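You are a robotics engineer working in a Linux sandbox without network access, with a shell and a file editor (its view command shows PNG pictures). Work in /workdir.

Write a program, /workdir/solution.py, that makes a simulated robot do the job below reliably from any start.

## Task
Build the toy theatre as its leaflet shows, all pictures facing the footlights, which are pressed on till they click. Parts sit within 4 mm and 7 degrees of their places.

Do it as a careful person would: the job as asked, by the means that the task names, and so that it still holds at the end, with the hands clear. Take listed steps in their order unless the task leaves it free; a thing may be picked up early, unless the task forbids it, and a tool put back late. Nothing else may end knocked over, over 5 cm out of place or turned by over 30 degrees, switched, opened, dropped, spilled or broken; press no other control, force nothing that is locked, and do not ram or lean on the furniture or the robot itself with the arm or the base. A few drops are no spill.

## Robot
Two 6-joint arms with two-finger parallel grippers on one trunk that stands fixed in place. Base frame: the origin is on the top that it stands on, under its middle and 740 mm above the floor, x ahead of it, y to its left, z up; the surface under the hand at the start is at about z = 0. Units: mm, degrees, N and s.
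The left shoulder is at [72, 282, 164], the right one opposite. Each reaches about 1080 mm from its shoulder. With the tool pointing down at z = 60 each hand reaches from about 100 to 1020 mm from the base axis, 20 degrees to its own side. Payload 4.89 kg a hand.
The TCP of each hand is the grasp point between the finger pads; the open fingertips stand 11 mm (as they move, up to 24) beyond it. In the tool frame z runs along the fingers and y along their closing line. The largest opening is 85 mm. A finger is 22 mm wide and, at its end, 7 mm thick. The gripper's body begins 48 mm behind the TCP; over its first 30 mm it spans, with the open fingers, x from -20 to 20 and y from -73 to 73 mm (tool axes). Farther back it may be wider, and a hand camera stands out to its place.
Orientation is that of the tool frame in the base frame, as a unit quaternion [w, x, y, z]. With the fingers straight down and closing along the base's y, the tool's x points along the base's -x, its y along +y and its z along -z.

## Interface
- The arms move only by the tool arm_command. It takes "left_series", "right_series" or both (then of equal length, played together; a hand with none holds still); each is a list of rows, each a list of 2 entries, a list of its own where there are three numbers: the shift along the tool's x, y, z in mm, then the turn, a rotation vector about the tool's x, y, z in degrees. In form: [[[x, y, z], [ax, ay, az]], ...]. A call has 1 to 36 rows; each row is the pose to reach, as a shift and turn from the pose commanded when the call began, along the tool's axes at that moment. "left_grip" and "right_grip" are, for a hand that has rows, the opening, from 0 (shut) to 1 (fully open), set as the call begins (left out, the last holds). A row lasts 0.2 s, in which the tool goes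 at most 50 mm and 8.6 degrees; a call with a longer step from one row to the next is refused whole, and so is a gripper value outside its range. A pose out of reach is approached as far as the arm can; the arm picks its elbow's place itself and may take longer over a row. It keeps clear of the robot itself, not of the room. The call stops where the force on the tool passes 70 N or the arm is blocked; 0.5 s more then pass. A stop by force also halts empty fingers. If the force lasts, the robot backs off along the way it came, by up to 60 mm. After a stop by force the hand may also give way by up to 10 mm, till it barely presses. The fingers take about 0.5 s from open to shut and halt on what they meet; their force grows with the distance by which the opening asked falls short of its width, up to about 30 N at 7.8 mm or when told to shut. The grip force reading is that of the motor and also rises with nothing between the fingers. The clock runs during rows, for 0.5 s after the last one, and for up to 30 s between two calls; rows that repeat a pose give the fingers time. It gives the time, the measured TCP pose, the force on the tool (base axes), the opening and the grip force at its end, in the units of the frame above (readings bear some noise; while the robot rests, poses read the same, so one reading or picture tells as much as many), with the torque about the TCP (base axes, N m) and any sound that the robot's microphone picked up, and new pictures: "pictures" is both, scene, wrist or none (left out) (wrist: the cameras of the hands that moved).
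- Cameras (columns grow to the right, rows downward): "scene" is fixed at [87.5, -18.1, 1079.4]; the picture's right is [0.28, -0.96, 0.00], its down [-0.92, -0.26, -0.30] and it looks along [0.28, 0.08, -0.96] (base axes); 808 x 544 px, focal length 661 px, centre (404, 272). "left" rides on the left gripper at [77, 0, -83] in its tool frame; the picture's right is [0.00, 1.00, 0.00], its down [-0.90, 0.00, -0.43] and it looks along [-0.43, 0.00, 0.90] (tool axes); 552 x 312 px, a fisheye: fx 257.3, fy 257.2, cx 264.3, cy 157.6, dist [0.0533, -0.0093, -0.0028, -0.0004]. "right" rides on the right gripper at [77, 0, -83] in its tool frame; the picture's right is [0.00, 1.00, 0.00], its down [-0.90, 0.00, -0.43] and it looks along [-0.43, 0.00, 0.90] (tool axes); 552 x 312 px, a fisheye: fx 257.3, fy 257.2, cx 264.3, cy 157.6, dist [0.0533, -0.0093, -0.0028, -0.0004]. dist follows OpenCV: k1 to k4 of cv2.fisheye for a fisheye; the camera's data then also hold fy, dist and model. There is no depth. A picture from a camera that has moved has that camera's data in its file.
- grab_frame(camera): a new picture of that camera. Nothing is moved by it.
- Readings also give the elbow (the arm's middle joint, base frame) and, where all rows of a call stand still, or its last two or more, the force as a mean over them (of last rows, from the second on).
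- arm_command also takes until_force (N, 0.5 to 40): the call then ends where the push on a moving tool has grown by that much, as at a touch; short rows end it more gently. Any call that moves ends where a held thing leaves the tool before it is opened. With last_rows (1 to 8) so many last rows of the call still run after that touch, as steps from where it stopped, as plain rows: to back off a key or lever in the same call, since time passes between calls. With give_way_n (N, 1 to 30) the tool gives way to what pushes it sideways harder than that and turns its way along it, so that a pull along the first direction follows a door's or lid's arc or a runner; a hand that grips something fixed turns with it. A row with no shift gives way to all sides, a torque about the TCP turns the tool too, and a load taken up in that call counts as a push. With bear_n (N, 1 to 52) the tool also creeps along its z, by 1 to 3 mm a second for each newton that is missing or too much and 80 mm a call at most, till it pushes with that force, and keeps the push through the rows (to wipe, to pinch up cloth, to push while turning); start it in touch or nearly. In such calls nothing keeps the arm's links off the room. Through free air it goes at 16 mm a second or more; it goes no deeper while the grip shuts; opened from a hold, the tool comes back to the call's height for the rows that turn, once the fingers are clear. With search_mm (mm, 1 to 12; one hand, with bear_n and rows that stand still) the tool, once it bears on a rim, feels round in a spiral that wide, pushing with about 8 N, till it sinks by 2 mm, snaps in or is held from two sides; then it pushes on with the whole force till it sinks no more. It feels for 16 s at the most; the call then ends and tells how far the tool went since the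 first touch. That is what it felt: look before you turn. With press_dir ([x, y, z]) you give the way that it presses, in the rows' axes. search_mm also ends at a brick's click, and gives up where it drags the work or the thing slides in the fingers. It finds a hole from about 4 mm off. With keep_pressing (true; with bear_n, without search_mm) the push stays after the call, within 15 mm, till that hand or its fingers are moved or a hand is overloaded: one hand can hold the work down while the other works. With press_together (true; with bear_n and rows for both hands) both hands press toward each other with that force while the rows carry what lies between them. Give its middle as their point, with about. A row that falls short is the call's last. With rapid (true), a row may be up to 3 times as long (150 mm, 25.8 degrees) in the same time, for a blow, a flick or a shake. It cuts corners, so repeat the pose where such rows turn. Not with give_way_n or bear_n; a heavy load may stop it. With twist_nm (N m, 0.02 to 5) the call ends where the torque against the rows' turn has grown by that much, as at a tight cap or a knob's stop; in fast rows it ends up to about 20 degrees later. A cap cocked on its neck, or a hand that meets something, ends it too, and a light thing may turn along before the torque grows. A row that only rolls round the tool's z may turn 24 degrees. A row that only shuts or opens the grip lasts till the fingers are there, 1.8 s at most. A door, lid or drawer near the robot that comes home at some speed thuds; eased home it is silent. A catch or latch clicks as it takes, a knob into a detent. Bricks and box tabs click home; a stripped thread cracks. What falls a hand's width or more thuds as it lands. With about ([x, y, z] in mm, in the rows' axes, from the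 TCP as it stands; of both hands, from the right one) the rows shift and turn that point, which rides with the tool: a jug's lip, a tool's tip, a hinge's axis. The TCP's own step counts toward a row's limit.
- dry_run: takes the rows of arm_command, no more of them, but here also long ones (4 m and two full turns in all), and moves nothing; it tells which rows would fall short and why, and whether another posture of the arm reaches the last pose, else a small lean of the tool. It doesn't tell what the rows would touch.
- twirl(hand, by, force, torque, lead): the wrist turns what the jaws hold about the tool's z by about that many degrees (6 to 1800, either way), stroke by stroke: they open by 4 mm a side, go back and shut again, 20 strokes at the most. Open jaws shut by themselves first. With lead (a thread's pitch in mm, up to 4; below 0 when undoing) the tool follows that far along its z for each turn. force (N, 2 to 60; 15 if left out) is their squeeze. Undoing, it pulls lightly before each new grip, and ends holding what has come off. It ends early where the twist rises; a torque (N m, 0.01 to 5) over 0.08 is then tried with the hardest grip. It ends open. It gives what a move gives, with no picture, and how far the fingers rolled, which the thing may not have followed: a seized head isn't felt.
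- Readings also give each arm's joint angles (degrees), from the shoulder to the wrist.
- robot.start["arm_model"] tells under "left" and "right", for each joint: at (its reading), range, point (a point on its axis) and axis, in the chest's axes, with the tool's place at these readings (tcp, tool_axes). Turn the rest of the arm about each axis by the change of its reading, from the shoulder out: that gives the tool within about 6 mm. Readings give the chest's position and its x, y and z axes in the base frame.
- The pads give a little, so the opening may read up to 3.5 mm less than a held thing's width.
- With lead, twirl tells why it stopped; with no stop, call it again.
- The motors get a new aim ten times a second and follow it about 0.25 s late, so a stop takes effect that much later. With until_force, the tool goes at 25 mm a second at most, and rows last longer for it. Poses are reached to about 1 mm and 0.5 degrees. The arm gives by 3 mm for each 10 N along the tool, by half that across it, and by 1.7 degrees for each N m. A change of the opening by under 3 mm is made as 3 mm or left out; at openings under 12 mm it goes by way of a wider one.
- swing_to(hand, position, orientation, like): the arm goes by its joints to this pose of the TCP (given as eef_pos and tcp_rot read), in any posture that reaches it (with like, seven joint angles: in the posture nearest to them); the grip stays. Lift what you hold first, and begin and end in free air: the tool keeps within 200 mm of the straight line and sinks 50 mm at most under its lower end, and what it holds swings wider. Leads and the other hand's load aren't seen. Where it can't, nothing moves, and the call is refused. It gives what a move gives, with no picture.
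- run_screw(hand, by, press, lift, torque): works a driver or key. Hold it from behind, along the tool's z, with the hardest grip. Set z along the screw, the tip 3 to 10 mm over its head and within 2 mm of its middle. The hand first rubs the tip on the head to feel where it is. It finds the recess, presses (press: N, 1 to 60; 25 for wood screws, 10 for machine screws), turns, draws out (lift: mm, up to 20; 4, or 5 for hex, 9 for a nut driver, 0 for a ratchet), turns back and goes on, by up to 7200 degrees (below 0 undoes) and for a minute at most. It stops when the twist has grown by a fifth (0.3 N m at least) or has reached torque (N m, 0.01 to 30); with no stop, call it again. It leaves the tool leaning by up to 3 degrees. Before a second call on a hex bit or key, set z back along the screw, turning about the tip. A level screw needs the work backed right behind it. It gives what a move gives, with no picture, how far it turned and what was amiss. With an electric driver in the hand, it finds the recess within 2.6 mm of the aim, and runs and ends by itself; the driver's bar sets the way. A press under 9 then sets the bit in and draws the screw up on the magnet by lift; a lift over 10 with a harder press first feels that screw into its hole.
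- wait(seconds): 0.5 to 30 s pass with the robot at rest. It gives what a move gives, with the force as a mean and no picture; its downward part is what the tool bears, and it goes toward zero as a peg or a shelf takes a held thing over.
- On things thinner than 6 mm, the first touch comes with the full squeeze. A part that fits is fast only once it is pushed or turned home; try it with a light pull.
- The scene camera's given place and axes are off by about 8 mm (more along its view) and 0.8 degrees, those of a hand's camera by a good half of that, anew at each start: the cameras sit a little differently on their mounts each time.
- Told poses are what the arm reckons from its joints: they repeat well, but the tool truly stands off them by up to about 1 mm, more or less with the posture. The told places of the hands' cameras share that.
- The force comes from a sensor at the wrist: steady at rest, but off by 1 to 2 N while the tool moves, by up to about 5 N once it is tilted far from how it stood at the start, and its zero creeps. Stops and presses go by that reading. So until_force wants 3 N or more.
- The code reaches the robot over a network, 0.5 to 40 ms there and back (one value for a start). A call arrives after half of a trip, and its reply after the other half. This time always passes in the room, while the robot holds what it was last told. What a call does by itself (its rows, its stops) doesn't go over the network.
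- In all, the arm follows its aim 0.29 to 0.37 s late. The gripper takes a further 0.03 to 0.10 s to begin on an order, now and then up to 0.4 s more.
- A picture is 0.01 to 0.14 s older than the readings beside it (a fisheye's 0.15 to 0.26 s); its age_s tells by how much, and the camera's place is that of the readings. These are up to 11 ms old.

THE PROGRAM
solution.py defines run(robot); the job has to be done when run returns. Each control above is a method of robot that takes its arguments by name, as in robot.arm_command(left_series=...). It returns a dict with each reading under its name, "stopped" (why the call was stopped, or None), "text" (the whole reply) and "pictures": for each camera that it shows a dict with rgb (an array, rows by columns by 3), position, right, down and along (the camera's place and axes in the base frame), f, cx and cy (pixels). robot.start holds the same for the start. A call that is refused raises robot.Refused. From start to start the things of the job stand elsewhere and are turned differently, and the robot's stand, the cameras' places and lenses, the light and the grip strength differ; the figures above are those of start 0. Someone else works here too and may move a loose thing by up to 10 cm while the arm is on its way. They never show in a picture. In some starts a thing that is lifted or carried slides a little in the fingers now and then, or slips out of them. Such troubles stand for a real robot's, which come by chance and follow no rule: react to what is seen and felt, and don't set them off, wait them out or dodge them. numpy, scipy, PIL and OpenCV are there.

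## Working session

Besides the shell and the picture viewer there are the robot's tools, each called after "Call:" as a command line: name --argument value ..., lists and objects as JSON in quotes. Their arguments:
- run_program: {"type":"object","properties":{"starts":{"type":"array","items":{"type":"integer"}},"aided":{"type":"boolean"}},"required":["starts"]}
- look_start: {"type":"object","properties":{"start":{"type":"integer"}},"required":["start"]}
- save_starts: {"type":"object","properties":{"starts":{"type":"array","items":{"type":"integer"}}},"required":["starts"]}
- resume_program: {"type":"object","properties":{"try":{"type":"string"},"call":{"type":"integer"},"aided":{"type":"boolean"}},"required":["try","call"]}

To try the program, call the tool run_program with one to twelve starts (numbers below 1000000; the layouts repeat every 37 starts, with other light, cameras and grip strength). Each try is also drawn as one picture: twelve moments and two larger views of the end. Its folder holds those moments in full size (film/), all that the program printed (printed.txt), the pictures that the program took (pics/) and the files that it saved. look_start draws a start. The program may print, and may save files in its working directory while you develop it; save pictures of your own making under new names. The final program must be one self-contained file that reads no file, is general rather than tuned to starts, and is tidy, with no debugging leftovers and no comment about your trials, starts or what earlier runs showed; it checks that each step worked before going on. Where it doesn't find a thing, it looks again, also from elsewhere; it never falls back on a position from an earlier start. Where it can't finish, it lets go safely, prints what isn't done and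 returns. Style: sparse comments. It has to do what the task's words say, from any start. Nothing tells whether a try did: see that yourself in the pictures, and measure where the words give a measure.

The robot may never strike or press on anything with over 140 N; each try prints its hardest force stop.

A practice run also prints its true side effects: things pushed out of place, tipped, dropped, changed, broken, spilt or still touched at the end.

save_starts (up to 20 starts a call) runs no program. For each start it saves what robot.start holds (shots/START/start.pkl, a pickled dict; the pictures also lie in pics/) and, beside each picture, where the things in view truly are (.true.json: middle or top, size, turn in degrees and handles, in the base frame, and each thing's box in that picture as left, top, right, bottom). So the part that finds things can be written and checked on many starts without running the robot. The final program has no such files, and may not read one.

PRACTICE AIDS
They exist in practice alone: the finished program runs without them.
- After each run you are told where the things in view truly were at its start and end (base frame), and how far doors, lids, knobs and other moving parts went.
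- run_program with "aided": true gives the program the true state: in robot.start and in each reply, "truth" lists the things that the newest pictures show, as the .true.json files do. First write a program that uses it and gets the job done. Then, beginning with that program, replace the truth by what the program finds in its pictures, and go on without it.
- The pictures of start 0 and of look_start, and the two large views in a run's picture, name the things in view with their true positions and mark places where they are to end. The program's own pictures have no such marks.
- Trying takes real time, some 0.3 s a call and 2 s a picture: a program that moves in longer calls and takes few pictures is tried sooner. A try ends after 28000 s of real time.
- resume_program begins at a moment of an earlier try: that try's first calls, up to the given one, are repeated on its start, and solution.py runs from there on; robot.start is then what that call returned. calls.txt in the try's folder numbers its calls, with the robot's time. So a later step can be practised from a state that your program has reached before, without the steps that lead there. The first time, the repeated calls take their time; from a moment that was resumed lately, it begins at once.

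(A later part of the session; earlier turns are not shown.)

```bash
cd /workdir && cat src/f_see.py src/g_find.py
```

```text
# ---------------------------------------------------------------- measuring

BOARD_ROWS = edges(rectangle(0, 0, 140, 160, BOARD), 4.0, sign=1)


def any_way(*x):
    return twist(x)


def refine(views, T, rows, blockers=(), sigma=(3, 3, 2), reaches=(7, 4, 2.5, 2), move=flat):
    """Fit a thing's pose; `rows` are its edges, or a function of view and pose that gives them."""
    def shown(view):
        own = rows(view, T) if callable(rows) else rows
        return own[seen(view, apply(T, own[:, :3]), blockers)] if len(own) else own

    visible = [(view, view.T, shown(view)) for view in views]
    if sum(len(own) for _, _, own in visible) < 12:
        return T, 0.0
    x, share = fit_edges(lambda x: [(view, C, T @ move(*x), own) for view, C, own in visible], sigma, reaches)
    return T @ move(*x), share


def bears_out(view, T, rows):
    """The share of the edges that the view confirms, of those along y or of the others, whichever is less."""
    along = np.abs(rows[:, 4]) > 0.9
    return min((refine([view], T, rows[k], sigma=(0.3, 0.3, 0.1), reaches=(2,))[1] for k in (along, ~along) if k.sum() > 15), default=0)


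def settle(views, T, rows, blockers=(), **options):
    """Like refine, from a rough pose."""
    best = (T, 0.0)
    for guess in [(0, 0, 0), (0, 0, 4), (0, 0, -4), (8, 0, 0), (-8, 0, 0), (0, 8, 0), (0, -8, 0), (0, 0, 8), (0, 0, -8)]:
        found = refine(views, T @ flat(*guess), rows, blockers, (8, 8, 4), (10, 7, 4, 2.5))[0]
        best = max(best, refine(views, found, rows, blockers, **options), key=lambda fit: fit[1])
        if best[1] > 0.85:
            break
    return best


def calibrate(views, stage, blockers):
    """Fit a hand camera's mount together with the stage's pose."""
    mount = views[0].mount
    visible = [STAGE_ROWS[seen(view, apply(stage, STAGE_ROWS[:, :3]), blockers)] for view in views]
    x, share = fit_edges(lambda x: [(view, view.told @ twist(x[:6]), stage @ flat(*x[6:]), rows) for view, rows in zip(views, visible)],
                         [5, 5, 5, 0.7, 0.7, 0.7, 5, 5, 2], (14, 10, 7, 4, 2.5, 2, 2), np.r_[mount, 0, 0, 0])
    return x[:6], stage @ flat(*x[6:]), share


# ---------------------------------------------------------------- finding things on the desk

CELL = 2.0
PLAN = np.stack(np.meshgrid(np.arange(-30, 762, CELL), np.arange(-660, 720, CELL), indexing="ij"), -1)
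SHADES = {"stage": lambda r, b, _: (r > 0.24) & (r < 0.55) & (b < -0.07) & (r + b > 0.03),
          "board": lambda r, b, _: (r > 0.12) & (r < 0.33) & (b < -0.16) & (b > -0.48) & (r + b < 0.02),
          "desk": lambda r, b, _: (np.abs(r) < 0.04) & (np.abs(b) < 0.045),
          "paper": lambda r, b, light: (r > 0.035) & (r < 0.13) & (b > -0.11) & (light > np.median(light) + 0.1),
          "red": lambda r, b, _: (r > 0.62) & (b > -0.35)}


def balance(views):
    """Learn a camera's colour cast from the bare desk."""
    P = np.dstack([PLAN, 0 * PLAN[..., 0]])[60:290:4, 130:560:4].reshape(-1, 3)
    tints = np.vstack([np.column_stack(view.colours(P[seen(view, P)])[:2]) for view in views])
    middle = np.zeros(2)
    for width in (0.1, 0.06, 0.04):
        middle = np.median(tints[np.linalg.norm(tints - middle, axis=1) < width], 0)
    views[0].cast += middle


def plan_view(view, z, blockers=(), plan=PLAN):
    """The picture's colours laid over the plan at the height z, and where it shows that height."""
    P = np.dstack([plan, z + 0 * plan[..., 0]])
    few = P[1::3, 1::3]
    shown = seen(view, few.reshape(-1, 3), blockers).reshape(few.shape[:2]) & (np.linalg.norm(few - view.T[:3, 3], axis=2) < 700)
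    return view.colours(P), np.kron(shown, np.ones((3, 3), np.float32))


def shade_plan(views, shade, z, blockers=()):
    """From 1 where all pictures show that shade to -1 where none does; 0 where nothing is seen."""
    layers = [plan_view(view, z, blockers) for view in views]
    votes = sum(shown * (2.0 * SHADES[shade](*colours) - 1) for colours, shown in layers)
    return (votes / np.maximum(sum(shown for _, shown in layers), 1)).astype(np.float32)


def match(plan, inside, around, yaws, ahead=0.0):
    """Best pose of a patch of half sizes `inside` within a rim `around`, and how well it fits (1 at most)."""
    small = cv2.resize(plan, None, fx=0.5, fy=0.5, interpolation=cv2.INTER_AREA)
    n = math.ceil(math.hypot(*around) / (2 * CELL))
    offsets = 2 * CELL * np.stack(np.meshgrid(*[np.arange(-n, n + 1)] * 2, indexing="ij"), -1)
    best = (-1.0, None)
    for yaw in yaws:
        own = offsets @ turn(Z, yaw)[:2, :2]
        core = (np.abs(own) <= inside).all(2)
        rim = (np.abs(own + (ahead, 0)) <= around).all(2) & ~core
        score = cv2.filter2D(small, -1, (core / core.sum() - rim / rim.sum()).astype(np.float32) / 2, borderType=cv2.BORDER_CONSTANT)
        i, j = np.unravel_index(score.argmax(), score.shape)
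        if score[i, j] > best[0]:
            best = float(score[i, j]), flat(*PLAN[2 * i, 2 * j] + CELL / 2, yaw)
    return best[::-1]


def blank(plan, T, half):
    """The plan without a patch."""
    own = np.abs((PLAN - T[:2, 3]) @ T[:2, :2])
    return np.where((own < half).all(2), np.float32(-1), plan)


def knob_plan(views, solid, z, blockers=(), plan=PLAN):
    """How much each spot looks like a footlight or a finial, over the pictures that show it."""
    disc = cv2.getStructuringElement(cv2.MORPH_ELLIPSE, (7, 7)).astype(np.float32)
    total, count = 0.0, 0.0
    for view in views:
        colours, shown = plan_view(view, z, blockers, plan)
        r, b, light = (cv2.filter2D(c.astype(np.float32), -1, disc / disc.sum()) for c in colours)
        if solid is FOOTLIGHT:
            value, fits = light, (r > 0.01) & (r < 0.17) & (b > -0.22) & (b < 0.02)
        else:
            value, fits = -b, (r > 0.1) & (r < 0.45) & (b < -0.38)
        ring = np.array([ndimage.shift(value, 11 * turn(Z, 22.5 * k)[:2, 0], order=0, mode="nearest") for k in range(16)])
        around = np.maximum(np.sort(ring, 0)[-5], np.minimum(ring[:8], ring[8:]).max(0))
        bare = ndimage.uniform_filter(1.0 * sum(SHADES[k](*colours) for k in ("desk", "board", "stage")), 27)
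        total = total + shown * fits * np.tanh(np.maximum(value - around, 0) / 0.35) * np.clip(2 * bare, 0.3, 1)
        count = count + shown
    return ndimage.gaussian_filter(total / (count + 0.6), 1.2)


def peaks(plan, least, most=8):
    top = np.argwhere((plan == ndimage.maximum_filter(plan, 11)) & (plan > least))
    return sorted(map(tuple, top), key=lambda k: -plan[k])[:most]


def floor_at(P, supports):
    """Height of what lies under these points."""
    z = np.zeros(P.shape[:-1])
    for B, half in supports:
        z = np.where((np.abs((P[..., :2] - B[:2, 3]) @ B[:2, :2]) < half[:2]).all(-1), np.maximum(z, B[2, 3] + half[2]), z)
    return z


def stencil(view, solid):
    """The view with a picture that is white where it shows the part's colour."""
    r, b, _ = view.colours()

    def above(value, level, width):
        return np.clip(0.5 + (value - level) / width, 0, 1)

    if solid is FOOTLIGHT:
        white = np.maximum(above(r - b, 0.085, 0.1), above(view.rgb[..., 1], 246, 8)) * above(b - r, -0.33, 0.14) * above(r, 0, 0.04)
    else:
        white = above(-b, 0.5, 0.25) * above(r, 0.05, 0.1) * above(-r, -0.5, 0.1)
    out = copy.copy(view)
    out.rgb = np.dstack([100 + 60 * white] * 3).astype(np.float32)
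    return out


def silhouette(view, solid, T, corner, size):
    mask = np.zeros((size, size), np.uint8)
    for _, uv in solid.hulls(view, T):
        cv2.fillConvexPoly(mask, np.round((uv - corner) * 16).astype(np.int32), 255, cv2.LINE_AA, 4)
    return cv2.GaussianBlur(mask.astype(np.float32) / 255, (0, 0), 0.7) ** 3


def hole_seen(views, T):
    """Above 0 if a footlight's dark hole shows where this pose has it, below 0 if it shows elsewhere or is missing."""
    votes = []
    for view in views:
        C = view.T
        light = cv2.GaussianBlur(np.log(view.rgb[..., 1] + 3), (0, 0), 0.8)
        size = int(9 * view.f[0] / norm(T[:3, 3] - C[:3, 3])) | 1
        pits = cv2.morphologyEx(light, cv2.MORPH_BLACKHAT, cv2.getStructuringElement(cv2.MORPH_ELLIPSE, (size, size)))
        facing = unit(T[:3, 3] - C[:3, 3]) @ T[:3, 2]
        spot = rings([(1.2, 0 if facing > 0 else FOOTLIGHT.height - 1)], 6)
        dark = min(view.sample(view.project(apply(T, spot)), pits).max() / 0.3, 1)
        if abs(facing) > 0.35:
            votes.append(dark - 0.5 if facing > 0 else min(0, 0.5 - dark))
    return sum(votes) / len(views)


def fit_knob(views, solid, near, supports, blockers, span=30):
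    """Pose of a footlight or finial near a point, how well its outline fits, and its lead over a different pose."""
    stencils = [stencil(view, solid) for view in views]
    steps = np.arange(-span, span + 1.0)
    grid = np.stack(np.meshgrid(near[0] + steps, near[1] + steps), -1).reshape(-1, 2)
    floors = np.unique(np.vstack([np.column_stack([grid, floor_at(grid + d, supports)])
                                  for d in itertools.product((-3, 3), repeat=2)]), axis=0)
    half = shift(0, 0, solid.height / 2)
    tilts = {0: 1, 88: 16} if solid is FINIAL else {0: 1, 90: 16, 139: 10, 180: 1}
    guesses = []
    for tilt, count in tilts.items():
        for k in range(count):
            R = turn(Z, 360 * k / count) @ turn(Y, tilt) @ inv(half)
            middles = floors - apply(R, solid.points)[:, 2].min() * Z
            cover = -0.1 * (np.linalg.norm(middles[:, :2] - near[:2], axis=1) / span) ** 2
            for view in stencils:
                scale = view.f[0] / norm(near - view.T[:3, 3])
                n = int(22 * scale)
                mask = silhouette(view, solid, shift(near) @ R, view.project(near) - n, 2 * n + 1)
                score = cv2.filter2D((view.rgb[..., 0] - 130) / 30, -1, mask)
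                cover = cover + view.sample(view.project(middles), score) / (17 * solid.height * scale ** 2) / len(views)
            guesses.append((cover.max(), shift(middles[cover.argmax()]) @ R))
    found = []
    for cover, T in sorted(guesses, key=lambda g: -g[0])[:12]:
        for reaches in ((3, 2), (2,)):
            T, _ = refine(views, T, solid.rows, blockers, (2, 2, 0.25, 3, 3), reaches,
                          lambda x, y, z, a, b, T=T: inv(T) @ shift(x, y, z) @ T @ half @ twist([0, 0, 0, a, b, 0]) @ inv(half))
        fit = agreement(views, solid, T, blockers)
        found.append((fit + 0.5 * cover + (0.3 * hole_seen(views, T) if solid is FOOTLIGHT else 0), fit, T))
    score, fit, T = max(found, key=lambda f: f[0])
    return T, fit, score - max([f[0] for f in found if angle(f[2][:3, 2], T[:3, 2]) > 35], default=0)


def agreement(views, solid, T, blockers):
    """From 0 to 1: how well the pictures bear out the part's outline."""
    scores = [np.zeros(1)]
    for view in views:
        rows = solid.rows(view, T)
        rows = rows[seen(view, apply(T, rows[:, :3]), blockers)] if len(rows) else rows
        if len(rows):
            uv, _, strength = trace(view, view.T, T, rows, 2)
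            miss = np.linalg.norm(uv - view.project(apply(T, rows[:, :3])), axis=1)
            scores.append(np.minimum(strength / 0.15, 1) * np.exp(-0.5 * (miss / 0.8) ** 2))
    return float(np.concatenate(scores).mean())


def coverage(views, solid, T, blockers):
    """For each view, how much of the part's silhouette shows its colour, and how much of a ring around that."""
    shares = []
    for view in views:
        middle = apply(T, (0, 0, solid.height / 2))
        scale = view.f[0] / norm(middle - view.T[:3, 3])
        n = int(30 * scale)
        corner = view.project(middle) - n
        uv = corner + np.stack(np.meshgrid(*[np.arange(2 * n + 1)] * 2), -1)
        outside = ndimage.distance_transform_edt(silhouette(view, solid, T, corner, 2 * n + 1) < 0.3) / scale
        P = view.T[:3, 3] + view.rays(uv) * (view.f[0] / scale - 10)
        shown = seen(view, P.reshape(-1, 3), blockers).reshape(outside.shape)
        white = (stencil(view, solid).sample(uv)[..., 0] - 100) / 60
        shares.append([white[k].sum() / max(k.sum(), 30) for k in (shown & (outside == 0), shown & (outside > 2.5) & (outside < 10))])
    return np.array(shares).T
```

```bash
cd /workdir && cat src/h_desk.py src/i_grasp.py
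```

```text
# ---------------------------------------------------------------- the desk

LEAFLET = [box((0, -210, -3), (297, 210, 0), turn(Y, -55)), box((15, -185, 0), (180, 185, 20)), box((60, -185, 0), (180, 185, 80))]
BASES = {"stage": ("stage", DECK, (98, 112), STAGE_ROWS, STAGE_BOXES),
         **{name: ("board", BOARD, (140, 160), BOARD_ROWS, boxes) for name, boxes in RACK_BOXES.items()}}
OVERVIEWS = {"right": [((330, -170, 300), 25), ((470, -270, 330), 12)],
             "left": [((470, 430, 330), 15), ((360, 520, 300), 32), ((370, 330, 290), 40), ((330, 130, 300), 32), ((470, 130, 330), 20)]}
PARKS = {"left": [down((420, 380, 300)), down((380, 560, 330)), down((250, 740, 330), 60), down((-20, 800, 330), 90)],
         "right": [down((400, -280, 300))]}


class Desk(Room):
    """The room as the hand cameras find it."""

    def __init__(self, rig):
        super().__init__(rig)
        self.poses, self.shapes, self.under = {}, {}, {}
        self.leads = {FOOTLIGHT: [], FINIAL: [], HEADER: []}
        self.count = itertools.count()

    def put(self, name, T, boxes=None, on=None):
        """Note where a thing is; what stands on it goes along."""
        for rider in [other for other, base in self.under.items() if base == name]:
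            self.put(rider, T @ inv(self.poses[name]) @ self.poses[rider], on=name)
        self.shapes[name] = boxes or self.shapes[name]
        self.poses[name], self.things[name], self.under[name] = T, moved(T, self.shapes[name]), on

    def remove(self, name):
        for table in (self.things, self.poses, self.under):
            table.pop(name, None)
        for leads in self.leads.values():
            leads[:] = [lead for lead in leads if lead[2] != name]

    def supports(self):
        return self.things["stage"][:1] + self.things["panels"] + self.things["figures"]

    def solids(self, without=()):
        """The boxes that block a view, sunk a little so that they leave what lies on them in sight."""
        return moved(shift(0, 0, -2.5), self.boxes([*without, "walls", *(name for name in self.things if name.startswith("loose"))]))

    def park(self, hand, goal=None):
        goal = PARKS[hand.name][0] if goal is None else goal
        if norm(hand.T[:3, 3] - goal[:3, 3]) > 10 and not self.go(hand, goal):
            raise Blocked(f"the {hand.name} hand finds no way aside")

    def look(self, hand, goal, **options):
        """The hand's view from there, or None if it has no way there."""
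        return hand.view() if self.go(hand, goal, look=True, **options) else None

    def survey(self):
        """Find the stage, the racks and the leaflet, calibrate both cameras on the stage and note the loose parts."""
        hands = (self.rig.right, self.rig.left)
        for hand in hands:
            p = hand.T[:3, 3]
            hand.line(down((min(p[0], 480), p[1], 330)))
        views = []
        for yaw in (0, 20):
            for hand in hands:
                own = [self.look(hand, down(p, yaw, lean)) for p, lean in OVERVIEWS[hand.name]]
                own = [view for view in own if view]
                balance(own)
                views += own
                self.park(hand)
            if self.lay_out(views):
                break
        else:
            raise Blocked("the stage and the racks are not found")
        self.travel = 150.0
        for hand in hands:
            self.calibrate(hand, [view for view in views if view.mount is hand.mount])
        for name in RACK_BOXES:
            self.put(name, settle(views, self.poses[name], BOARD_ROWS, self.solids([name]))[0])
        self.notice(views)

    def lay_out(self, views):
        yaws = range(-30, 31, 3)
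        stage, score = match(shade_plan(views, "stage", DECK), (98, 112), (112, 126), yaws)
        boards = shade_plan(views, "board", BOARD)
        first, _ = match(boards, (140, 160), (156, 176), yaws)
        second, other = match(blank(boards, first, (140, 160)), (140, 160), (156, 176), yaws)
        paper = cv2.morphologyEx(shade_plan(views, "paper", 0), cv2.MORPH_CLOSE, np.ones((51, 51), np.uint8))
        leaflet, third = match(paper, (30, 214), (44, 240), range(-12, 13, 2), ahead=14)
        if min(score, other, third) < 0.4:
            return False
        for name, T in zip(BASES, [stage] + sorted((first, second), key=lambda T: -T[1, 3])):
            self.put(name, settle(views, T, BASES[name][3])[0], BASES[name][4])
        for name, (part, rack, place) in STORED.items():
            self.put(name, self.poses[rack] @ shift(*place, BOARD), part.boxes, rack)
        self.put("leaflet", leaflet @ shift(-30, 0, 0), LEAFLET)
        back, right = self.poses["leaflet"][0, 3] + 172, self.poses["figures"][1, 3] - 325
        self.things["walls"] = [box((back, -1200, 0), (back + 300, 1200, 1200)), box((-900, right - 300, 0), (back, right, 1200))]
        return True

    def calibrate(self, hand, views):
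        side = math.copysign(1, hand.base[1])
        for _ in range(3):
            middle, close = apply(self.poses["stage"], (0, 0, DECK)), []
            for azimuth, elevation, reach in ((90, 64, 180), (0, 70, 220), (-90, 64, 170), (-170, 70, 190)):
                goals = [looking_at(middle, side * azimuth * k, elevation + up, reach + 4 * up) for k in (1, 0.7) for up in (0, 10)]
                close += itertools.islice(filter(None, (self.look(hand, goal) for goal in goals)), 1)
            for x, y in itertools.product((0, 8, -8), repeat=2):
                mount, stage, share = calibrate(views + close, shift(x, y, 0) @ self.poses["stage"], self.solids(["stage"]))
                if share > 0.8:
                    hand.mount[:] = mount
                    self.put("stage", stage)
                    return self.park(hand)
            self.relocate(hand, "stage")
            views = []
        raise Blocked(f"the {hand.name} camera does not make out the stage")

    def marks(self, view, base):
        """The edges that the view shows of the stage or a rack and of the parts on it, in its axes."""
        T, groups = self.poses[base], [(base, BASES[base][3])]
        groups += [(base, rows) for name, rows in RACK_HOLES.items() if STORED[name][1] == base != self.under.get(name)]
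        groups += [(name, carried(inv(T) @ self.poses[name], part.rows(view, self.poses[name])))
                   for name, part in PARTS.items() if self.under.get(name) == base and not (base == "stage" and name in FLATS)]
        return np.vstack([rows[seen(view, apply(T, rows[:, :3]), self.solids([name]))] for name, rows in groups])

    def refit(self, view, name):
        """Fit the stage or a rack to the view; returns how well that bears out."""
        rows = self.marks(view, name)
        T, _ = refine([view], self.poses[name], rows, reaches=(5, 3, 2, 2))
        self.put(name, T)
        return bears_out(view, T, rows)

    def approach(self, hand, name, hover, target, **options):
        """Come down to `hover` over the stage or a rack, checking its place from above first. Poses are in its axes."""
        top = max(skin(self.things[thing], 500)[:, 2].max() for thing in self.under if name in (thing, self.under[thing]))
        rise = max(0, top + 8 - apply(hover, skin(hand.load + gripper_boxes(hand.width), 500))[:, 2].min())
        for least in (0.5, 0.25, 0.25, 0.25):
            T, placed = self.poses[name], True
            if norm(untwist(inv(T @ hover) @ hand.T)) > 12:
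                goals = [shift(x, 0, k * rise) @ T @ hover for x, k in ((40, 1), (0, 1), (0, 0.6), (0, 0))[name != "stage":]]
                if not any(self.go(hand, goal, then=[T @ target], floor=goal[2, 3], look=True, **options) for goal in goals):
                    return False
                placed = self.refit(hand.view(), name) > least
                if placed:
                    hand.line(shift(0, 0, hand.aim[2, 3] - hover[2, 3]) @ self.poses[name] @ hover, step=20)
            if placed:
                if hand.line(self.poses[name] @ hover, step=5, until_force=10, look=True):
                    raise Blocked("the hand meets something on its way")
                if self.refit(hand.view(), name) > least:
                    return True
            self.relocate(hand, name)
        raise Blocked(f"the place of the {name} stays unclear")

    def confirm(self, hand, name, part):
        """Whether the part just fitted shows in its place, in the hand's view or else from another side."""
        self.refit(hand.view(), "stage")
        T, solids = self.poses[name], self.solids([name])
        others = self.close_views(apply(T, (0, 0, 0.8 * part.height)), (0, 45, -45, 90, -90, 180), ((55, 200), (70, 260)), [name])
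        return any(refine([view], T, part.rows, solids, (1, 1, 0.5, 1, 1, 0.5), (4, 2.5, 2), any_way)[1] > (0.4 if name in FLATS else 0.6)
                   for view in itertools.chain([hand.view()], itertools.islice(others, 3)))

    def relocate(self, hand, name):
        """Find the stage or a rack anew near its last place."""
        shade, z, half, _, _ = BASES[name]
        old, views = self.poses[name], []
        hand.line(shift(0, 0, max(0, 270 - hand.aim[2, 3])) @ hand.aim)
        for azimuth in (0, 40, -40, 90, -90):
            view = self.look(hand, looking_at(old[:3, 3], azimuth, 78, 400))
            if view:
                views.append(view)
                plan = shade_plan(views, shade, z)
                for other in set(RACK_BOXES) - {name}:
                    plan = blank(plan, self.poses[other], (140, 160))
                for guess in (match(plan, half, np.add(half, 15), yaw_of(old) + np.arange(-45, 46, 3))[0], old):
                    self.put(name, guess)
                    self.put(name, settle([view], guess, self.marks(view, name))[0])
                    if self.refit(view, name) > 0.5:
                        return
                self.put(name, old)
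        raise Blocked(f"the {name} cannot be found again")

    def notice(self, views, solids=(FOOTLIGHT, FINIAL, HEADER)):
        """Note where these views suggest loose parts."""
        floor = floor_at(PLAN, self.supports())
        known = self.solids(BASES) + self.things["walls"] + self.things["stage"][1:]
        P = np.dstack([PLAN, floor + 6]).reshape(-1, 3)
        free = np.minimum(distance(P, known), distance(P, self.things["leaflet"]) - 6).reshape(floor.shape)
        for solid in solids:
            if solid is HEADER:
                if "header" in self.things:
                    continue
                plan = blank(shade_plan(views, "red", 15, self.solids(BASES)), self.poses["stage"], (106, 120))
                T, score = match(np.where(free > 6, plan, np.float32(-1)), (12, 110), (28, 126), range(0, 180, 4))
                found = [(score + 0.1, T)] if score > 0.1 else []
            else:
                plan = knob_plan(views, solid, floor + solid.height / 2 + 1, self.solids()) * (free > 8)
                found = [(plan[k], shift(*PLAN[k], floor[k])) for k in peaks(plan, 0.12)]
            for score, T in found:
                self.lead(solid, score, T)

    def lead(self, solid, score, T):
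        """Keep a place where a part may be, unless a close look there has shown none. Returns its name."""
        same = [lead for lead in self.leads[solid] if norm((lead[1] - T)[:2, 3]) < 14]
        if same and (same[0][0] < 0 or same[0][0] > score) and score < 1:
            return same[0][2]
        for lead in same:
            self.remove(lead[2])
        name = f"loose {solid.name} {next(self.count)}"
        self.leads[solid].append((score, T, name))
        if score > 0.33:
            self.put(name, T, solid.boxes)
        return name

    def find(self, solid, near):
        """Pose and name of a loose part, and whether it is in plain sight; the desk is searched outward from `near` if need be."""
        sweep = self.sweep(near)
        least = 0.33
        while True:
            score, T, name = max(self.leads[solid], key=lambda lead: lead[0], default=(0, None, None))
            if score < least:
                view = next(sweep, None)
                if view:
                    self.notice([view], [solid])
                    least = max(0.2, least - 0.015)
                elif least > 0.12:
                    least = 0.12
                else:
                    self.leads[solid].clear()
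                    raise Blocked(f"no loose {solid.name} is found")
                continue
            found, plain, views = self.inspect_header(T) if solid is HEADER else self.inspect_knob(solid, T)
            self.remove(name)
            if found is not None:
                return found, self.lead(solid, 1.0, found), plain
            self.leads[solid].append((-1.0, T, name))
            if views:
                self.notice(views, [solid])

    def hand_for(self, p):
        """The hand on that side, with the other one parked."""
        hand = self.rig.left if p[1] > self.poses["stage"][1, 3] - 110 else self.rig.right
        self.park(self.rig.other(hand))
        return hand

    def sweep(self, near):
        """Views of the whole desk, first from above and then aslant, the nearest to a point first."""
        back, middle = self.poses["leaflet"][0, 3], self.poses["stage"][1, 3]
        spots = [np.array([x, middle + y, 0]) for x in np.linspace(150, back + 70, 3) for y in range(-450, 451, 225)]
        spots = [np.r_[near[:2], 0]] + sorted(spots, key=lambda p: norm(p[:2] - near[:2]) + 300 * (abs(p[1] - near[1]) > 340))
        for elevations, azimuths in (((75, 60), (0, -45, 45, -90, 90, 180)), ((45, 58), (-90, 90, 180, -135, 135, 45, -45))):
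            for p in spots:
                hand = self.hand_for(p)
                gaps = self.gauge(hand)
                goals = [looking_at(p, azimuth, elevation, 310) for elevation in elevations for azimuth in azimuths]
                views = (self.look(hand, goal) for goal in goals if self.fits(hand, goal, gaps))
                yield from itertools.islice(filter(None, views), 1)

    def close_views(self, p, azimuths, ranges, without=()):
        """Views of a point, each from a new side."""
        hand, taken = self.hand_for(p), []
        gaps, solids = self.gauge(hand), self.solids(without)
        for elevation, reach in ranges:
            for azimuth in azimuths:
                goal = looking_at(p, azimuth, elevation, reach)
                if (all(abs(wrap(azimuth - other)) > 44 for other in taken) and self.fits(hand, goal, gaps)
                        and not hidden((goal @ CAMERA)[:3, 3], p + 3 * Z[None], solids)[0]):
                    view = self.look(hand, goal)
                    if view:
                        taken.append(azimuth)
                        yield view

    def inspect_knob(self, solid, guess):
        """The pose of a footlight or finial there, or None; one that is partly hidden is taken to be upright."""
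        p, half = guess[:3, 3].copy(), shift(0, 0, solid.height / 2)
        p[2] = floor_at(p, self.supports()) + solid.height / 2
        views = []
        for view in self.close_views(p, (0, -90, 90, 180, -45, 45, -135, 135), ((55, 160), (65, 190), (42, 190), (45, 240), (70, 260))):
            views.append(view)
            if len(views) > 1:
                T, fit, lead = fit_knob(views, solid, p, self.supports(), self.solids())
                cover, spill = coverage(views, solid, T, self.solids())
                if cover.max() < 0.2 or spill.mean() > 0.32:
                    return None, False, views
                if (fit > 0.7 and lead > 0.2) or len(views) == 4:
                    break
                p[:2] = (T @ half)[:2, 3]
        if len(views) > 1 and fit > 0.42 and cover.mean() > 0.6:
            tilt = angle(T[:3, 2], Z)
            rest = min((0, 88 if solid is FINIAL else 90, 180), key=lambda a: abs(a - tilt))
            if abs(rest - tilt) < 12:
                T = shift((T @ half)[:3, 3]) @ turn(Z, math.degrees(math.atan2(T[1, 2], T[0, 2]))) @ turn(Y, rest) @ inv(half)
            return T, True, views
        if len(views) > 1 and np.sort(cover)[-2:].mean() > 0.25 and spill.mean() < 0.06:
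            return shift(*(T @ half)[:2, 3], p[2]) @ inv(half), False, views
        return None, False, views

    def inspect_header(self, guess):
        """The header's pose with its painted side at -x, or None."""
        azimuths = yaw_of(guess) + np.array([0, 180, 45, -135, -45, 135, 90, -90])
        views = []
        for view in self.close_views(guess[:3, 3] + 20 * Z, azimuths, ((58, 200), (70, 240), (45, 260))):
            views.append(view)
            if len(views) > 1:
                T, share = self.fit_header(views, guess)
                side = painted_side(views, T, self.solids())
                ends = apply(T, [(x, y, BEAM) for x in (-7, 7) for y in (-106, -88, 88, 106)])
                red = np.concatenate([SHADES["red"](*v.colours(ends))[seen(v, ends, self.solids())] for v in views])
                if share > 0.6 and abs(side) > 0.3 and red.sum() > 0.6 * len(red):
                    return T @ turn(Z, 0 if side > 0 else 180), True, views
                if len(views) == 4 or share < 0.3:
                    break
        return None, False, views

    def fit_header(self, views, guess):
        best, solids = (guess, 0.0), self.solids()
        rest = (lambda T: T) if guess[2, 3] > 100 else (lambda T: laid(T, self.supports()))
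        for offset in ((0, 0, 0), (0, 10, 0), (0, -10, 0), (0, 0, 5), (0, 0, -5), (7, 0, 0), (-7, 0, 0), (0, 20, 0), (0, -20, 0),
                       *itertools.product((-7, 7), (0,), (-4, 4))):
            T = guess @ flat(*offset)
            for reaches in ((10, 7, 4), (4, 2.5)):
                T, _ = refine(views, rest(T), HEADER.rows, solids, (6, 6, 3), reaches)
            best = max(best, refine(views, rest(T), HEADER.rows, solids, (2, 2, 1, 1, 1, 1), (3, 2, 2), any_way), key=lambda fit: fit[1])
            if best[1] > 0.8:
                break
        return best


def laid(T, supports):
    """The header's pose when it rests there on what lies under it."""
    T = flat(*T[:2, 3], yaw_of(T))
    s = np.linspace(-110, 110, 111)
    floor = np.max([floor_at(apply(T, np.column_stack([x + 0 * s, s, 0 * s])), supports) for x in (-3, 3)], 0)
    z, slope = min(((floor - k * s).max() + abs(k), k) for k in np.linspace(-0.25, 0.25, 251))
    return T @ shift(0, 0, z) @ turn(X, math.degrees(math.atan(slope)))


def painted_side(views, T, blockers):
    """Toward 1 if the crest's painted face is at -x of this pose, toward -1 if it is at +x."""
    votes = []
    for view in views:
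        eye = unit(apply(inv(T), view.T[:3, 3]))
        P = apply(T, [(math.copysign(2, eye[0]), y, z) for y in range(-42, 43, 4) for z in (23, 26, 29)])
        P = P[seen(view, P, blockers)]
        if abs(eye[0]) > 0.25 and len(P) > 20:
            votes.append(-math.copysign(1, eye[0]) * np.clip((np.median(view.colours(P)[0]) - 0.55) / 0.2, -1, 1))
    return float(np.mean(votes)) if votes else 0.0


# ---------------------------------------------------------------- taking footlights and finials

OPEN = 28.0
SAFE_TILT = {FOOTLIGHT: 28, FINIAL: 12}


def pinch(solid, T, yaw, lean, tip_over=0.0):
    """Tool pose on the part's waist, and by how much the pads cover that.

    The pads stay off the floor, also once the hand has tipped the part over by that angle."""
    R = down((0, 0, 0), yaw, lean)
    x, y, z = R[:3, :3].T
    P = apply(T, solid.points)
    waist = np.vstack([apply(T, np.outer(solid.waist, Z)) + k * np.cross(y, T[:3, 2]) for k in (-2, 2)])
    across = np.arange(-10, 10.1, 0.5)
    tips = waist.mean(0) + np.outer(across, x)
    tips += np.outer(np.min([(tips @ up - 11 * abs(up @ x) - (P @ up).min() - 1.3) / -(up @ z)
                             for up in (Z, apply(turn(y, -tip_over), Z))], 0), z)
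    offsets = tips[:, None] - waist
    cover = np.minimum(np.minimum(11 - np.abs(offsets @ x), offsets @ z), 4).mean(1) - 0.02 * np.abs(across)
    return shift(tips[cover.argmax()] - tip_z(16) * z) @ R, float(cover.max())


def knob_grasps(solid, T):
    """Ways to take the part by its waist: cost, tool pose, opening, and the lean for setting it down (None: fit it at once)."""
    axis, tilt = T[:3, 2], angle(T[:3, 2], Z)
    heading = math.degrees(math.atan2(axis[1], axis[0]))
    yaws = (heading, heading + 180) if 5 < tilt < 175 else range(0, 360, 15)
    options = []
    for yaw, lean in itertools.product(yaws, (0, -10, 10, -20, 20, -30, 30, 45, 60)):
        if tilt < 1 and lean == 0:
            G = pinch(solid, T, yaw, 0)[0]
            options += [(abs(x) / 4 - 5, G @ shift(x, 0, 0), OPEN, None) for x in (0, -4, 4)]
            continue
        signed = math.degrees(math.atan2(axis @ turn(Z, yaw)[:3, 0], axis[2]))
        choices = []
        for release in {lean, *range(-30, 66, 5)}:
            after = abs(wrap(signed + release - lean))
            if after <= SAFE_TILT[solid]:
                cost = 2 * after / SAFE_TILT[solid]
            elif tilt > 110 and 75 < after < 102:
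                cost = 10 + abs(after - 90) / 10
            else:
                continue
            G, cover = pinch(solid, T, yaw, lean, release - lean)
            if cover > 1.2:
                choices.append((cost + 1.5 * (4 - cover) + (abs(lean) + abs(release)) / 60, G, OPEN, release))
        options += sorted(choices, key=lambda option: option[0])[:2]
    return sorted(options, key=lambda option: option[0])


def rough_grasps(solid, T, rooms=(11, 6)):
    """Ways to take the part from any side, only to move it into the open; the fingers open by `rooms` more than it needs."""
    P = apply(T, solid.points)
    middle, floor = apply(T, (0, 0, solid.height / 2)), P[:, 2].min()
    options = []
    for yaw, lean, x, room in itertools.product(range(0, 360, 15), (0, 15, -15, 30, 45, 60), (0, -4, 4, -7, 7), rooms):
        R = down((0, 0, 0), yaw, lean)
        span, askew = np.ptp(P @ R[:3, 1]), abs(T[:3, 2] @ R[:3, 1])
        tip = middle + x * R[:3, 0]
        tip += R[:3, 2] * (tip[2] - 11 * abs(R[2, 0]) - floor - 1.3) / -R[2, 2]
        if (tip - middle) @ R[:3, 2] > 2.5 and not (solid is FINIAL and 0.55 < askew < 0.95):
            cost = abs(lean) / 30 + abs(x) / 3 + 4 * min(askew, 0.3 + math.sqrt(1.001 - askew ** 2)) - room / 3
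            options.append((cost, shift(tip - tip_z(span) * R[:3, 2]) @ R, round(span + room), lean))
    return sorted(options, key=lambda option: option[0])
```

```bash
cd /workdir && cat src/k_job.py
```

```text
# ---------------------------------------------------------------- the job

SPOTS = [("stage", (-8, 15, DECK)), ("panels", (0, -60, BLOCK)), ("panels", (70, -60, BLOCK)), ("panels", (60, 80, BOARD)),
         ("panels", (-20, 80, BOARD)), ("figures", (-65, 70, BOARD)), ("figures", (-65, -40, BOARD))]
PROBES = [(0, 0), (0, 0), (0, 2.5), (0, -2.5), (1.8, 0), (-1.8, 0), (0, 5), (0, -5)]
WIGGLE = [r * turn(Z, 60 * k)[:3, 0] for k, r in enumerate(np.r_[np.linspace(0.8, 2, 12), np.linspace(2, 0, 6)])]
KNOBS = (FOOTLIGHT, FINIAL)


class Step:
    """One part of the leaflet: its seat on the stage, how deep it goes in, and where beside that its rim can be felt."""

    def __init__(self, name, part, seat, depth, beside, opening):
        self.name, self.part, self.seat, self.depth, self.beside, self.opening = name, part, shift(seat), depth, beside, opening
        self.slide = 10 if part in KNOBS else 30
        self.lift = self.slide + 23

    def load(self, G, held):
        """The part's boxes in the axes of the tool at G, with room for it to slide down in the fingers."""
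        return [b for down in (0, self.slide) for b in moved(shift(-down * G[2, :3]) @ held, self.part.boxes)]


def leaflet_steps():
    flats = ["waves", "whale", "boat", "houses", "lighthouse", "hills", "clock tower", "fir tree", "sky"]
    top = SEAT + PILLAR_TOP
    return ([Step(f"footlight {i + 1}", FOOTLIGHT, (*p, DECK), STUD, (0, 5.5), 26) for i, p in enumerate(STUDS)]
            + [Step(name, FLATS[name], (*FLATS[name].slot, SEAT), DECK - SEAT, (3.5, 0), 14) for name in flats]
            + [Step(f"pillar {i + 1}", PILLAR, (*p, SEAT), DECK - SEAT, (5, 0), 32) for i, p in enumerate(SOCKETS)]
            + [Step("header", HEADER, (SOCKETS[0][0], 0, top), PEG_TOP - PILLAR_TOP, (0, 8), 16)]
            + [Step(f"finial {i + 1}", FINIAL, (*p, top + BEAM), PEG_TOP - PILLAR_TOP - BEAM, (0, 6), 26) for i, p in enumerate(SOCKETS)])


class Job:
    def __init__(self, robot):
        self.rig = Rig(robot)
        self.desk = Desk(self.rig)
        self.hands = (self.rig.left, self.rig.right)
        self.todo = leaflet_steps()
        self.troubles = (Blocked, robot.Refused)
        self.near, self.lean, self.litter, self.missed = None, None, [], []

    def build(self):
        self.desk.survey()
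        while self.todo:
            step = self.todo[0]
            if step.name == "pillar 1":
                self.hand_over(step, self.todo[1].seat)
            self.do(step)
            print(f"{self.todo.pop(0).name}: in place")

    def hand_over(self, step, socket):
        """If the right arm has no room at the left socket, it stands the pillar in the right one for the left hand."""
        desk, hand = self.desk, self.rig.right
        desk.park(self.rig.left)
        if not desk.fits(hand, desk.poses["stage"] @ step.seat @ down((0, 0, 104), 90), desk.gauge(hand, step.opening), 0, 12):
            relay = copy.copy(step)
            relay.seat = socket
            self.do(relay)

    def do(self, step):
        self.near = apply(self.desk.poses["figures" if step.part is HEADER else "panels"], (-100, 0, 0))
        failures = 0
        for _ in range(30):
            hand = next((hand for hand in self.hands if hand.load), None)
            try:
                if hand is None:
                    self.fetch(step)
                elif self.lean is not None:
                    self.set_aside(hand, step.part, self.lean)
                else:
                    return self.insert(hand, step)
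            except self.troubles as trouble:
                print(f"{step.name}: {trouble}")
                failures += 1
                if failures > 5:
                    raise
                if isinstance(trouble, Lost):
                    self.left_at(step.part, trouble.where)
                self.back_off()
        raise Blocked("it will not stand upright")

    def left_at(self, part, p):
        """Note that a part has been set down or has fallen there."""
        self.near = p
        self.litter.append(p)
        if part in KNOBS:
            self.desk.lead(part, 1.1, shift(*p[:2], floor_at(p, self.desk.supports())))

    def back_off(self):
        for hand in self.hands:
            if hand.T[2, 3] < 220:
                hand.aim = hand.T
                hand.line(shift(0, 0, 45) @ hand.aim, step=15, until_force=12)

    def fetch(self, step):
        self.lean = None
        if step.part is HEADER:
            self.fetch_header(step)
        elif step.part in KNOBS:
            self.fetch_knob(step)
        else:
            self.fetch_standing(step)

    def take(self, hand, step, name, G, held, widths):
        """Go down to the grasp G, shut the fingers and lift the part, which then has the pose `held` in the tool's axes."""
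        opening = hand.width
        self.missed.append(G)
        hand.reach(shift(0, 0, hand.aim[2, 3] - G[2, 3]) @ G)
        if hand.line(G, step=5, until_force=8):
            raise Blocked("the fingers meet something on the way down")
        hand.reach(G)
        hand.grip(0)
        if not widths[0] < hand.width < widths[1]:
            hand.grip(opening)
            raise Blocked("the fingers do not close on it")
        off = untwist(inv(G) @ hand.T) * (1, 0, 1, 0, 1, 0)
        hand.held, hand.load = inv(twist(off)) @ held, step.load(G, held)
        self.missed, self.litter = [], [p for p in self.litter if norm((p - G[:3, 3])[:2]) > 30]
        hand.line(shift(0, 0, step.lift) @ hand.aim, step=9)
        self.desk.remove(name)

    def blade_grasps(self, hand, step, name, spots):
        """Grasps at these spots (y, z, roll) of the part that have room where it is and at its seat.

        Each is the tool's pose in the part's axes before and after the fingers shut, which rights a rolled part."""
        desk = self.desk
        gaps = desk.gauge(hand, step.opening + 2, [name])
        options = itertools.product(spots, (0, 12, -12, 24, -24), (-90, 90) if hand is self.rig.left else (90, -90))
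        for (y, z, roll), lean, yaw in sorted(options, key=lambda o: abs(o[0][0]) / 2 + 1.5 * abs(o[0][2]) + o[1] ** 2 / 14):
            before, after = (shift(0, y, z + abs(lean) / 5) @ turn(Y, a) @ down((0, 0, 0), yaw, lean) @ shift(0, 0, -24) for a in (roll, 0))
            ends = desk.poses[name] @ before, desk.poses["stage"] @ step.seat @ after
            if all(desk.fits(hand, G, gaps, 0, 3) for G in ends):
                loaded = desk.gauge(hand, step.opening, [name], load=step.load(after, inv(after)))
                if all(desk.way_out(hand, G, step.lift, loaded) for G in ends):
                    yield before, after

    def fetch_standing(self, step):
        """Take a panel, figure or pillar from its rack, or from the stage."""
        desk, part = self.desk, step.part
        if step.name not in desk.poses:
            raise Blocked("it is no longer in its rack")
        base = desk.under[step.name]
        z, widths = (80, (15, 21)) if part is PILLAR else (part.grasp, (1.5, 5))
        along = (0, 22, -22, 40, -40) if base == "panels" else (0,)
        for hand in self.hands[::-1 if base == "figures" else 1]:
            desk.park(self.rig.other(hand))
            for G, _ in self.blade_grasps(hand, step, step.name, [(y, z, 0) for y in along]):
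                target = inv(desk.poses[base]) @ desk.poses[step.name] @ G
                if desk.approach(hand, base, shift(0, 0, part.height - z + 20) @ target, target, grip=step.opening + 2):
                    return self.take(hand, step, step.name, desk.poses[step.name] @ G, inv(G), widths)
        raise Blocked("no hand can take it from its rack")

    def fetch_header(self, step):
        desk = self.desk
        T, name, _ = desk.find(HEADER, self.near)
        self.near, first = T[:3, 3], desk.hand_for(T[:3, 3])
        for hand in (first, self.rig.other(first)):
            desk.park(self.rig.other(hand))
            spots = [(y, 11 + abs(roll) / 4, roll) for roll in (0, 10, -10, 17, -17) for y in (0, 25, -25)]
            for G, after in self.blade_grasps(hand, step, name, spots):
                view = desk.look(hand, shift(0, 0, 55) @ T @ G, then=[T @ G], grip=step.opening + 2)
                if view:
                    T, share = refine([view], T, HEADER.rows, desk.solids(), (2, 2, 1), (4, 2.5, 2))
                    if share < 0.45:
                        raise Blocked("it is not where it was")
                    return self.take(hand, step, name, T @ G, inv(after), (2.5, 6.5))
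        raise Blocked("no hand can take it where it lies")

    def knob_plans(self, step, T, name, plain):
        """The grasps that have room: hand, place for the other hand, tool pose, opening and lean for setting the part down."""
        desk, solid = self.desk, step.part
        first = desk.hand_for(T[:3, 3])
        for grasps in (knob_grasps, rough_grasps) if plain else (functools.partial(rough_grasps, rooms=(26, 16)),):
            options = [option for option in grasps(solid, T) if all(norm(untwist(inv(G) @ option[1])) > 35 for G in self.missed)]
            for hand in (first, self.rig.other(first)):
                other = self.rig.other(hand)
                for park in PARKS[other.name]:
                    gauge = functools.cache(lambda opening: desk.gauge(hand, opening + 2, [name], other=other.ik(park)))
                    plans = ((hand, park, G, opening, lean) for _, G, opening, lean in options
                             if desk.fits(hand, G, gauge(opening), 0.5, 6) and desk.way_out(hand, G, step.lift, gauge(opening))
                             and (lean is None or next(self.release_poses(hand, solid, inv(G) @ T, lean, [name]), None) is not None))
                    yield from itertools.islice(plans, 30)

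    def release_poses(self, hand, part, held, lean, without=()):
        """Where the hand can set the part down with this lean, at open spots."""
        desk = self.desk
        gaps = desk.gauge(hand, OPEN + 6, without, load=[])
        for base, spot in SPOTS:
            p = apply(desk.poses[base], spot)
            if (distance(p + 12 * Z[None], desk.boxes([base, *without]))[0] < 35 or not desk.fits(hand, down(p + 26 * Z), gaps, 1, 20)
                    or any(norm((p - other)[:2]) < 60 for other in self.litter)):
                continue
            goals = []
            for yaw in range(0, 360, 30):
                R = down((0, 0, 0), yaw, lean)
                P = skin(moved(R @ held, part.boxes), 500) if isinstance(part, Flat) else apply(R @ held, part.points)
                G = shift(p - np.r_[P.mean(0)[:2], P[:, 2].min()]) @ R
                if desk.fits(hand, G, gaps, 0.2, 10):
                    q = hand.ik(G)
                    goals.append((min(gaps(q)[1], 40) + 30 * math.sin(math.radians(q[4])) - abs(q[5]) / 20, G))
            yield from (G for _, G in sorted(goals, key=lambda goal: -goal[0])[:3])

    def fetch_knob(self, step):
        """Take a footlight or finial; if it cannot be fitted with that grasp, `lean` tells how to set it down better."""
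        desk, solid = self.desk, step.part
        T, name, plain = desk.find(solid, self.near)
        self.near = T[:3, 3]
        for hand, park, G, opening, self.lean in self.knob_plans(step, T, name, plain):
            desk.park(self.rig.other(hand), park)
            view = desk.look(hand, shift(0, 0, 30) @ G, then=[G], grip=opening)
            if view:
                break
        else:
            self.missed = []
            raise Blocked("no hand can take it where it lies")
        seen_at = T
        if plain:
            seen_at, _ = refine([view], T, solid.rows, desk.solids(), (1, 1), (3, 2), lambda x, y: inv(T) @ shift(x, y, 0) @ T)
            if agreement([view], solid, seen_at, desk.solids()) < 0.3:
                raise Blocked("it is not where it was")
        self.take(hand, step, name, seen_at @ inv(T) @ G, inv(G) @ T, (12, opening - 3))
        if self.lean is None:
            hand.held[:3, :3] = (DOWN @ turn(Z, 90 if hand is self.rig.left else -90))[:3, :3]

    def set_aside(self, hand, part, lean):
        """Take the held part to an open spot, lower it till it touches, and let go."""
        for G in self.release_poses(hand, part, hand.held, lean):
            if self.desk.go(hand, shift(0, 0, 16) @ G, then=[G]):
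                break
        hand.line(shift(0, 0, -hand.aim[2, 3]) @ hand.aim, step=2, until_force=3)
        T, hand.load = hand.T @ hand.held, []
        hand.grip(hand.width + 16)
        hand.line(shift(0, 0, 45) @ hand.aim, step=15)
        self.left_at(part, apply(T, (0, 0, part.height / 2)))

    def insert(self, hand, step):
        """Bring the held part home, feeling for its hole, and let go once it is seated."""
        desk, snaps, knob = self.desk, self.rig.snaps, step.part in KNOBS
        depth, hover = step.depth, step.depth + step.slide + 5

        def at(z, x=0.0, y=0.0):
            return step.seat @ shift(x, y, z) @ inv(hand.held)

        def height():
            return (inv(desk.poses["stage"] @ step.seat) @ hand.T @ hand.held)[2, 3]

        def push(force):
            hand.line(shift(0, 0, -height() - 2 - force / 2) @ hand.aim, step=2, until_force=force)

        def bear(offsets, **options):
            hand.play([shift(p) @ hand.aim for p in offsets], press_dir=(-hand.aim[2, :3]).round(3).tolist(), **options)

        def seated():
            return self.rig.snaps > snaps if step.part is FOOTLIGHT else -4 < height() < 1.3

        for attempt, offset in enumerate([(0, 0)] * 3 if knob else PROBES):
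            if attempt == 2 and not knob:
                desk.relocate(hand, "stage")
            if not desk.approach(hand, "stage", at(hover), at(0)):
                raise Blocked(f"the {hand.name} hand finds no clear way")
            start = hover - 2
            if attempt or not knob:
                # A touch on the rim tells how far the part has slid; a firm one also sets it straight in the fingers.
                hand.reach(desk.poses["stage"] @ at(start, *step.beside))
                push(3 if knob else 16)
                hand.held, start = hand.held @ shift(0, 0, depth - height()), depth + 4
                hand.line(desk.poses["stage"] @ at(start, *step.beside))
            hand.reach(desk.poses["stage"] @ at(start, *offset))
            push(4)
            before = hover
            while depth - 4 < height() < before - 0.7 and not seated():
                before = height()
                bear(WIGGLE, bear_n=4)
                push(5)
            if height() > depth - 2 and not isinstance(step.part, Flat):
                bear(np.zeros((2, 3)), bear_n=8, search_mm=min(3 + attempt, 6))
            for force in (10, 28, 12) if step.part is FOOTLIGHT else (10,):
                if height() < depth - 1.5 and (force == 12 or not seated()):
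                    push(force)
            if seated() or not self.withdraw(hand, step):
                break
            hand.line(shift(0, 0, hover - height()) @ hand.aim, step=6)
        else:
            self.lean = 0 if knob else None
            raise Blocked("it does not go home")
        hand.load = []
        hand.grip(step.opening)
        T = desk.poses["stage"] @ step.seat
        hand.line(shift(0, 0, T[2, 3] + step.part.height + 45 - hand.aim[2, 3]) @ hand.aim, step=15, look=True)
        desk.put(step.name, T, step.part.boxes, "stage")
        if not desk.confirm(hand, step.name, step.part):
            desk.remove(step.name)
            if step.part in desk.leads:
                desk.lead(step.part, 1.1, T)
            raise Blocked("it does not show in its place")

    def withdraw(self, hand, step):
        """Draw the part out again. If the stage comes along, set it down and take a new hold; False if the part stays fast."""
        low = hand.aim
        for _ in range(2):
            hand.line(shift(0, 0, step.depth + 2) @ low, step=4)
            if hand.force[2] > hand.unloaded[2] - 2:
                return True
            hand.line(low, step=4)
            hand.grip(hand.width + 8)
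            hand.grip(0)
        return False

    def finish(self):
        """Let go of what is still held and take both hands away."""
        for hand in self.hands:
            try:
                if hand.load:
                    self.set_aside(hand, self.todo[0].part, 0)
                self.desk.park(hand)
            except self.troubles as trouble:
                print(f"{hand.name} hand: {trouble}")


def run(robot):
    job = Job(robot)
    try:
        job.build()
        print("The theatre is built.")
    except job.troubles as trouble:
        print(f"Stopped: {trouble}. Not done: {', '.join(step.name for step in job.todo)}.")
    job.finish()
```

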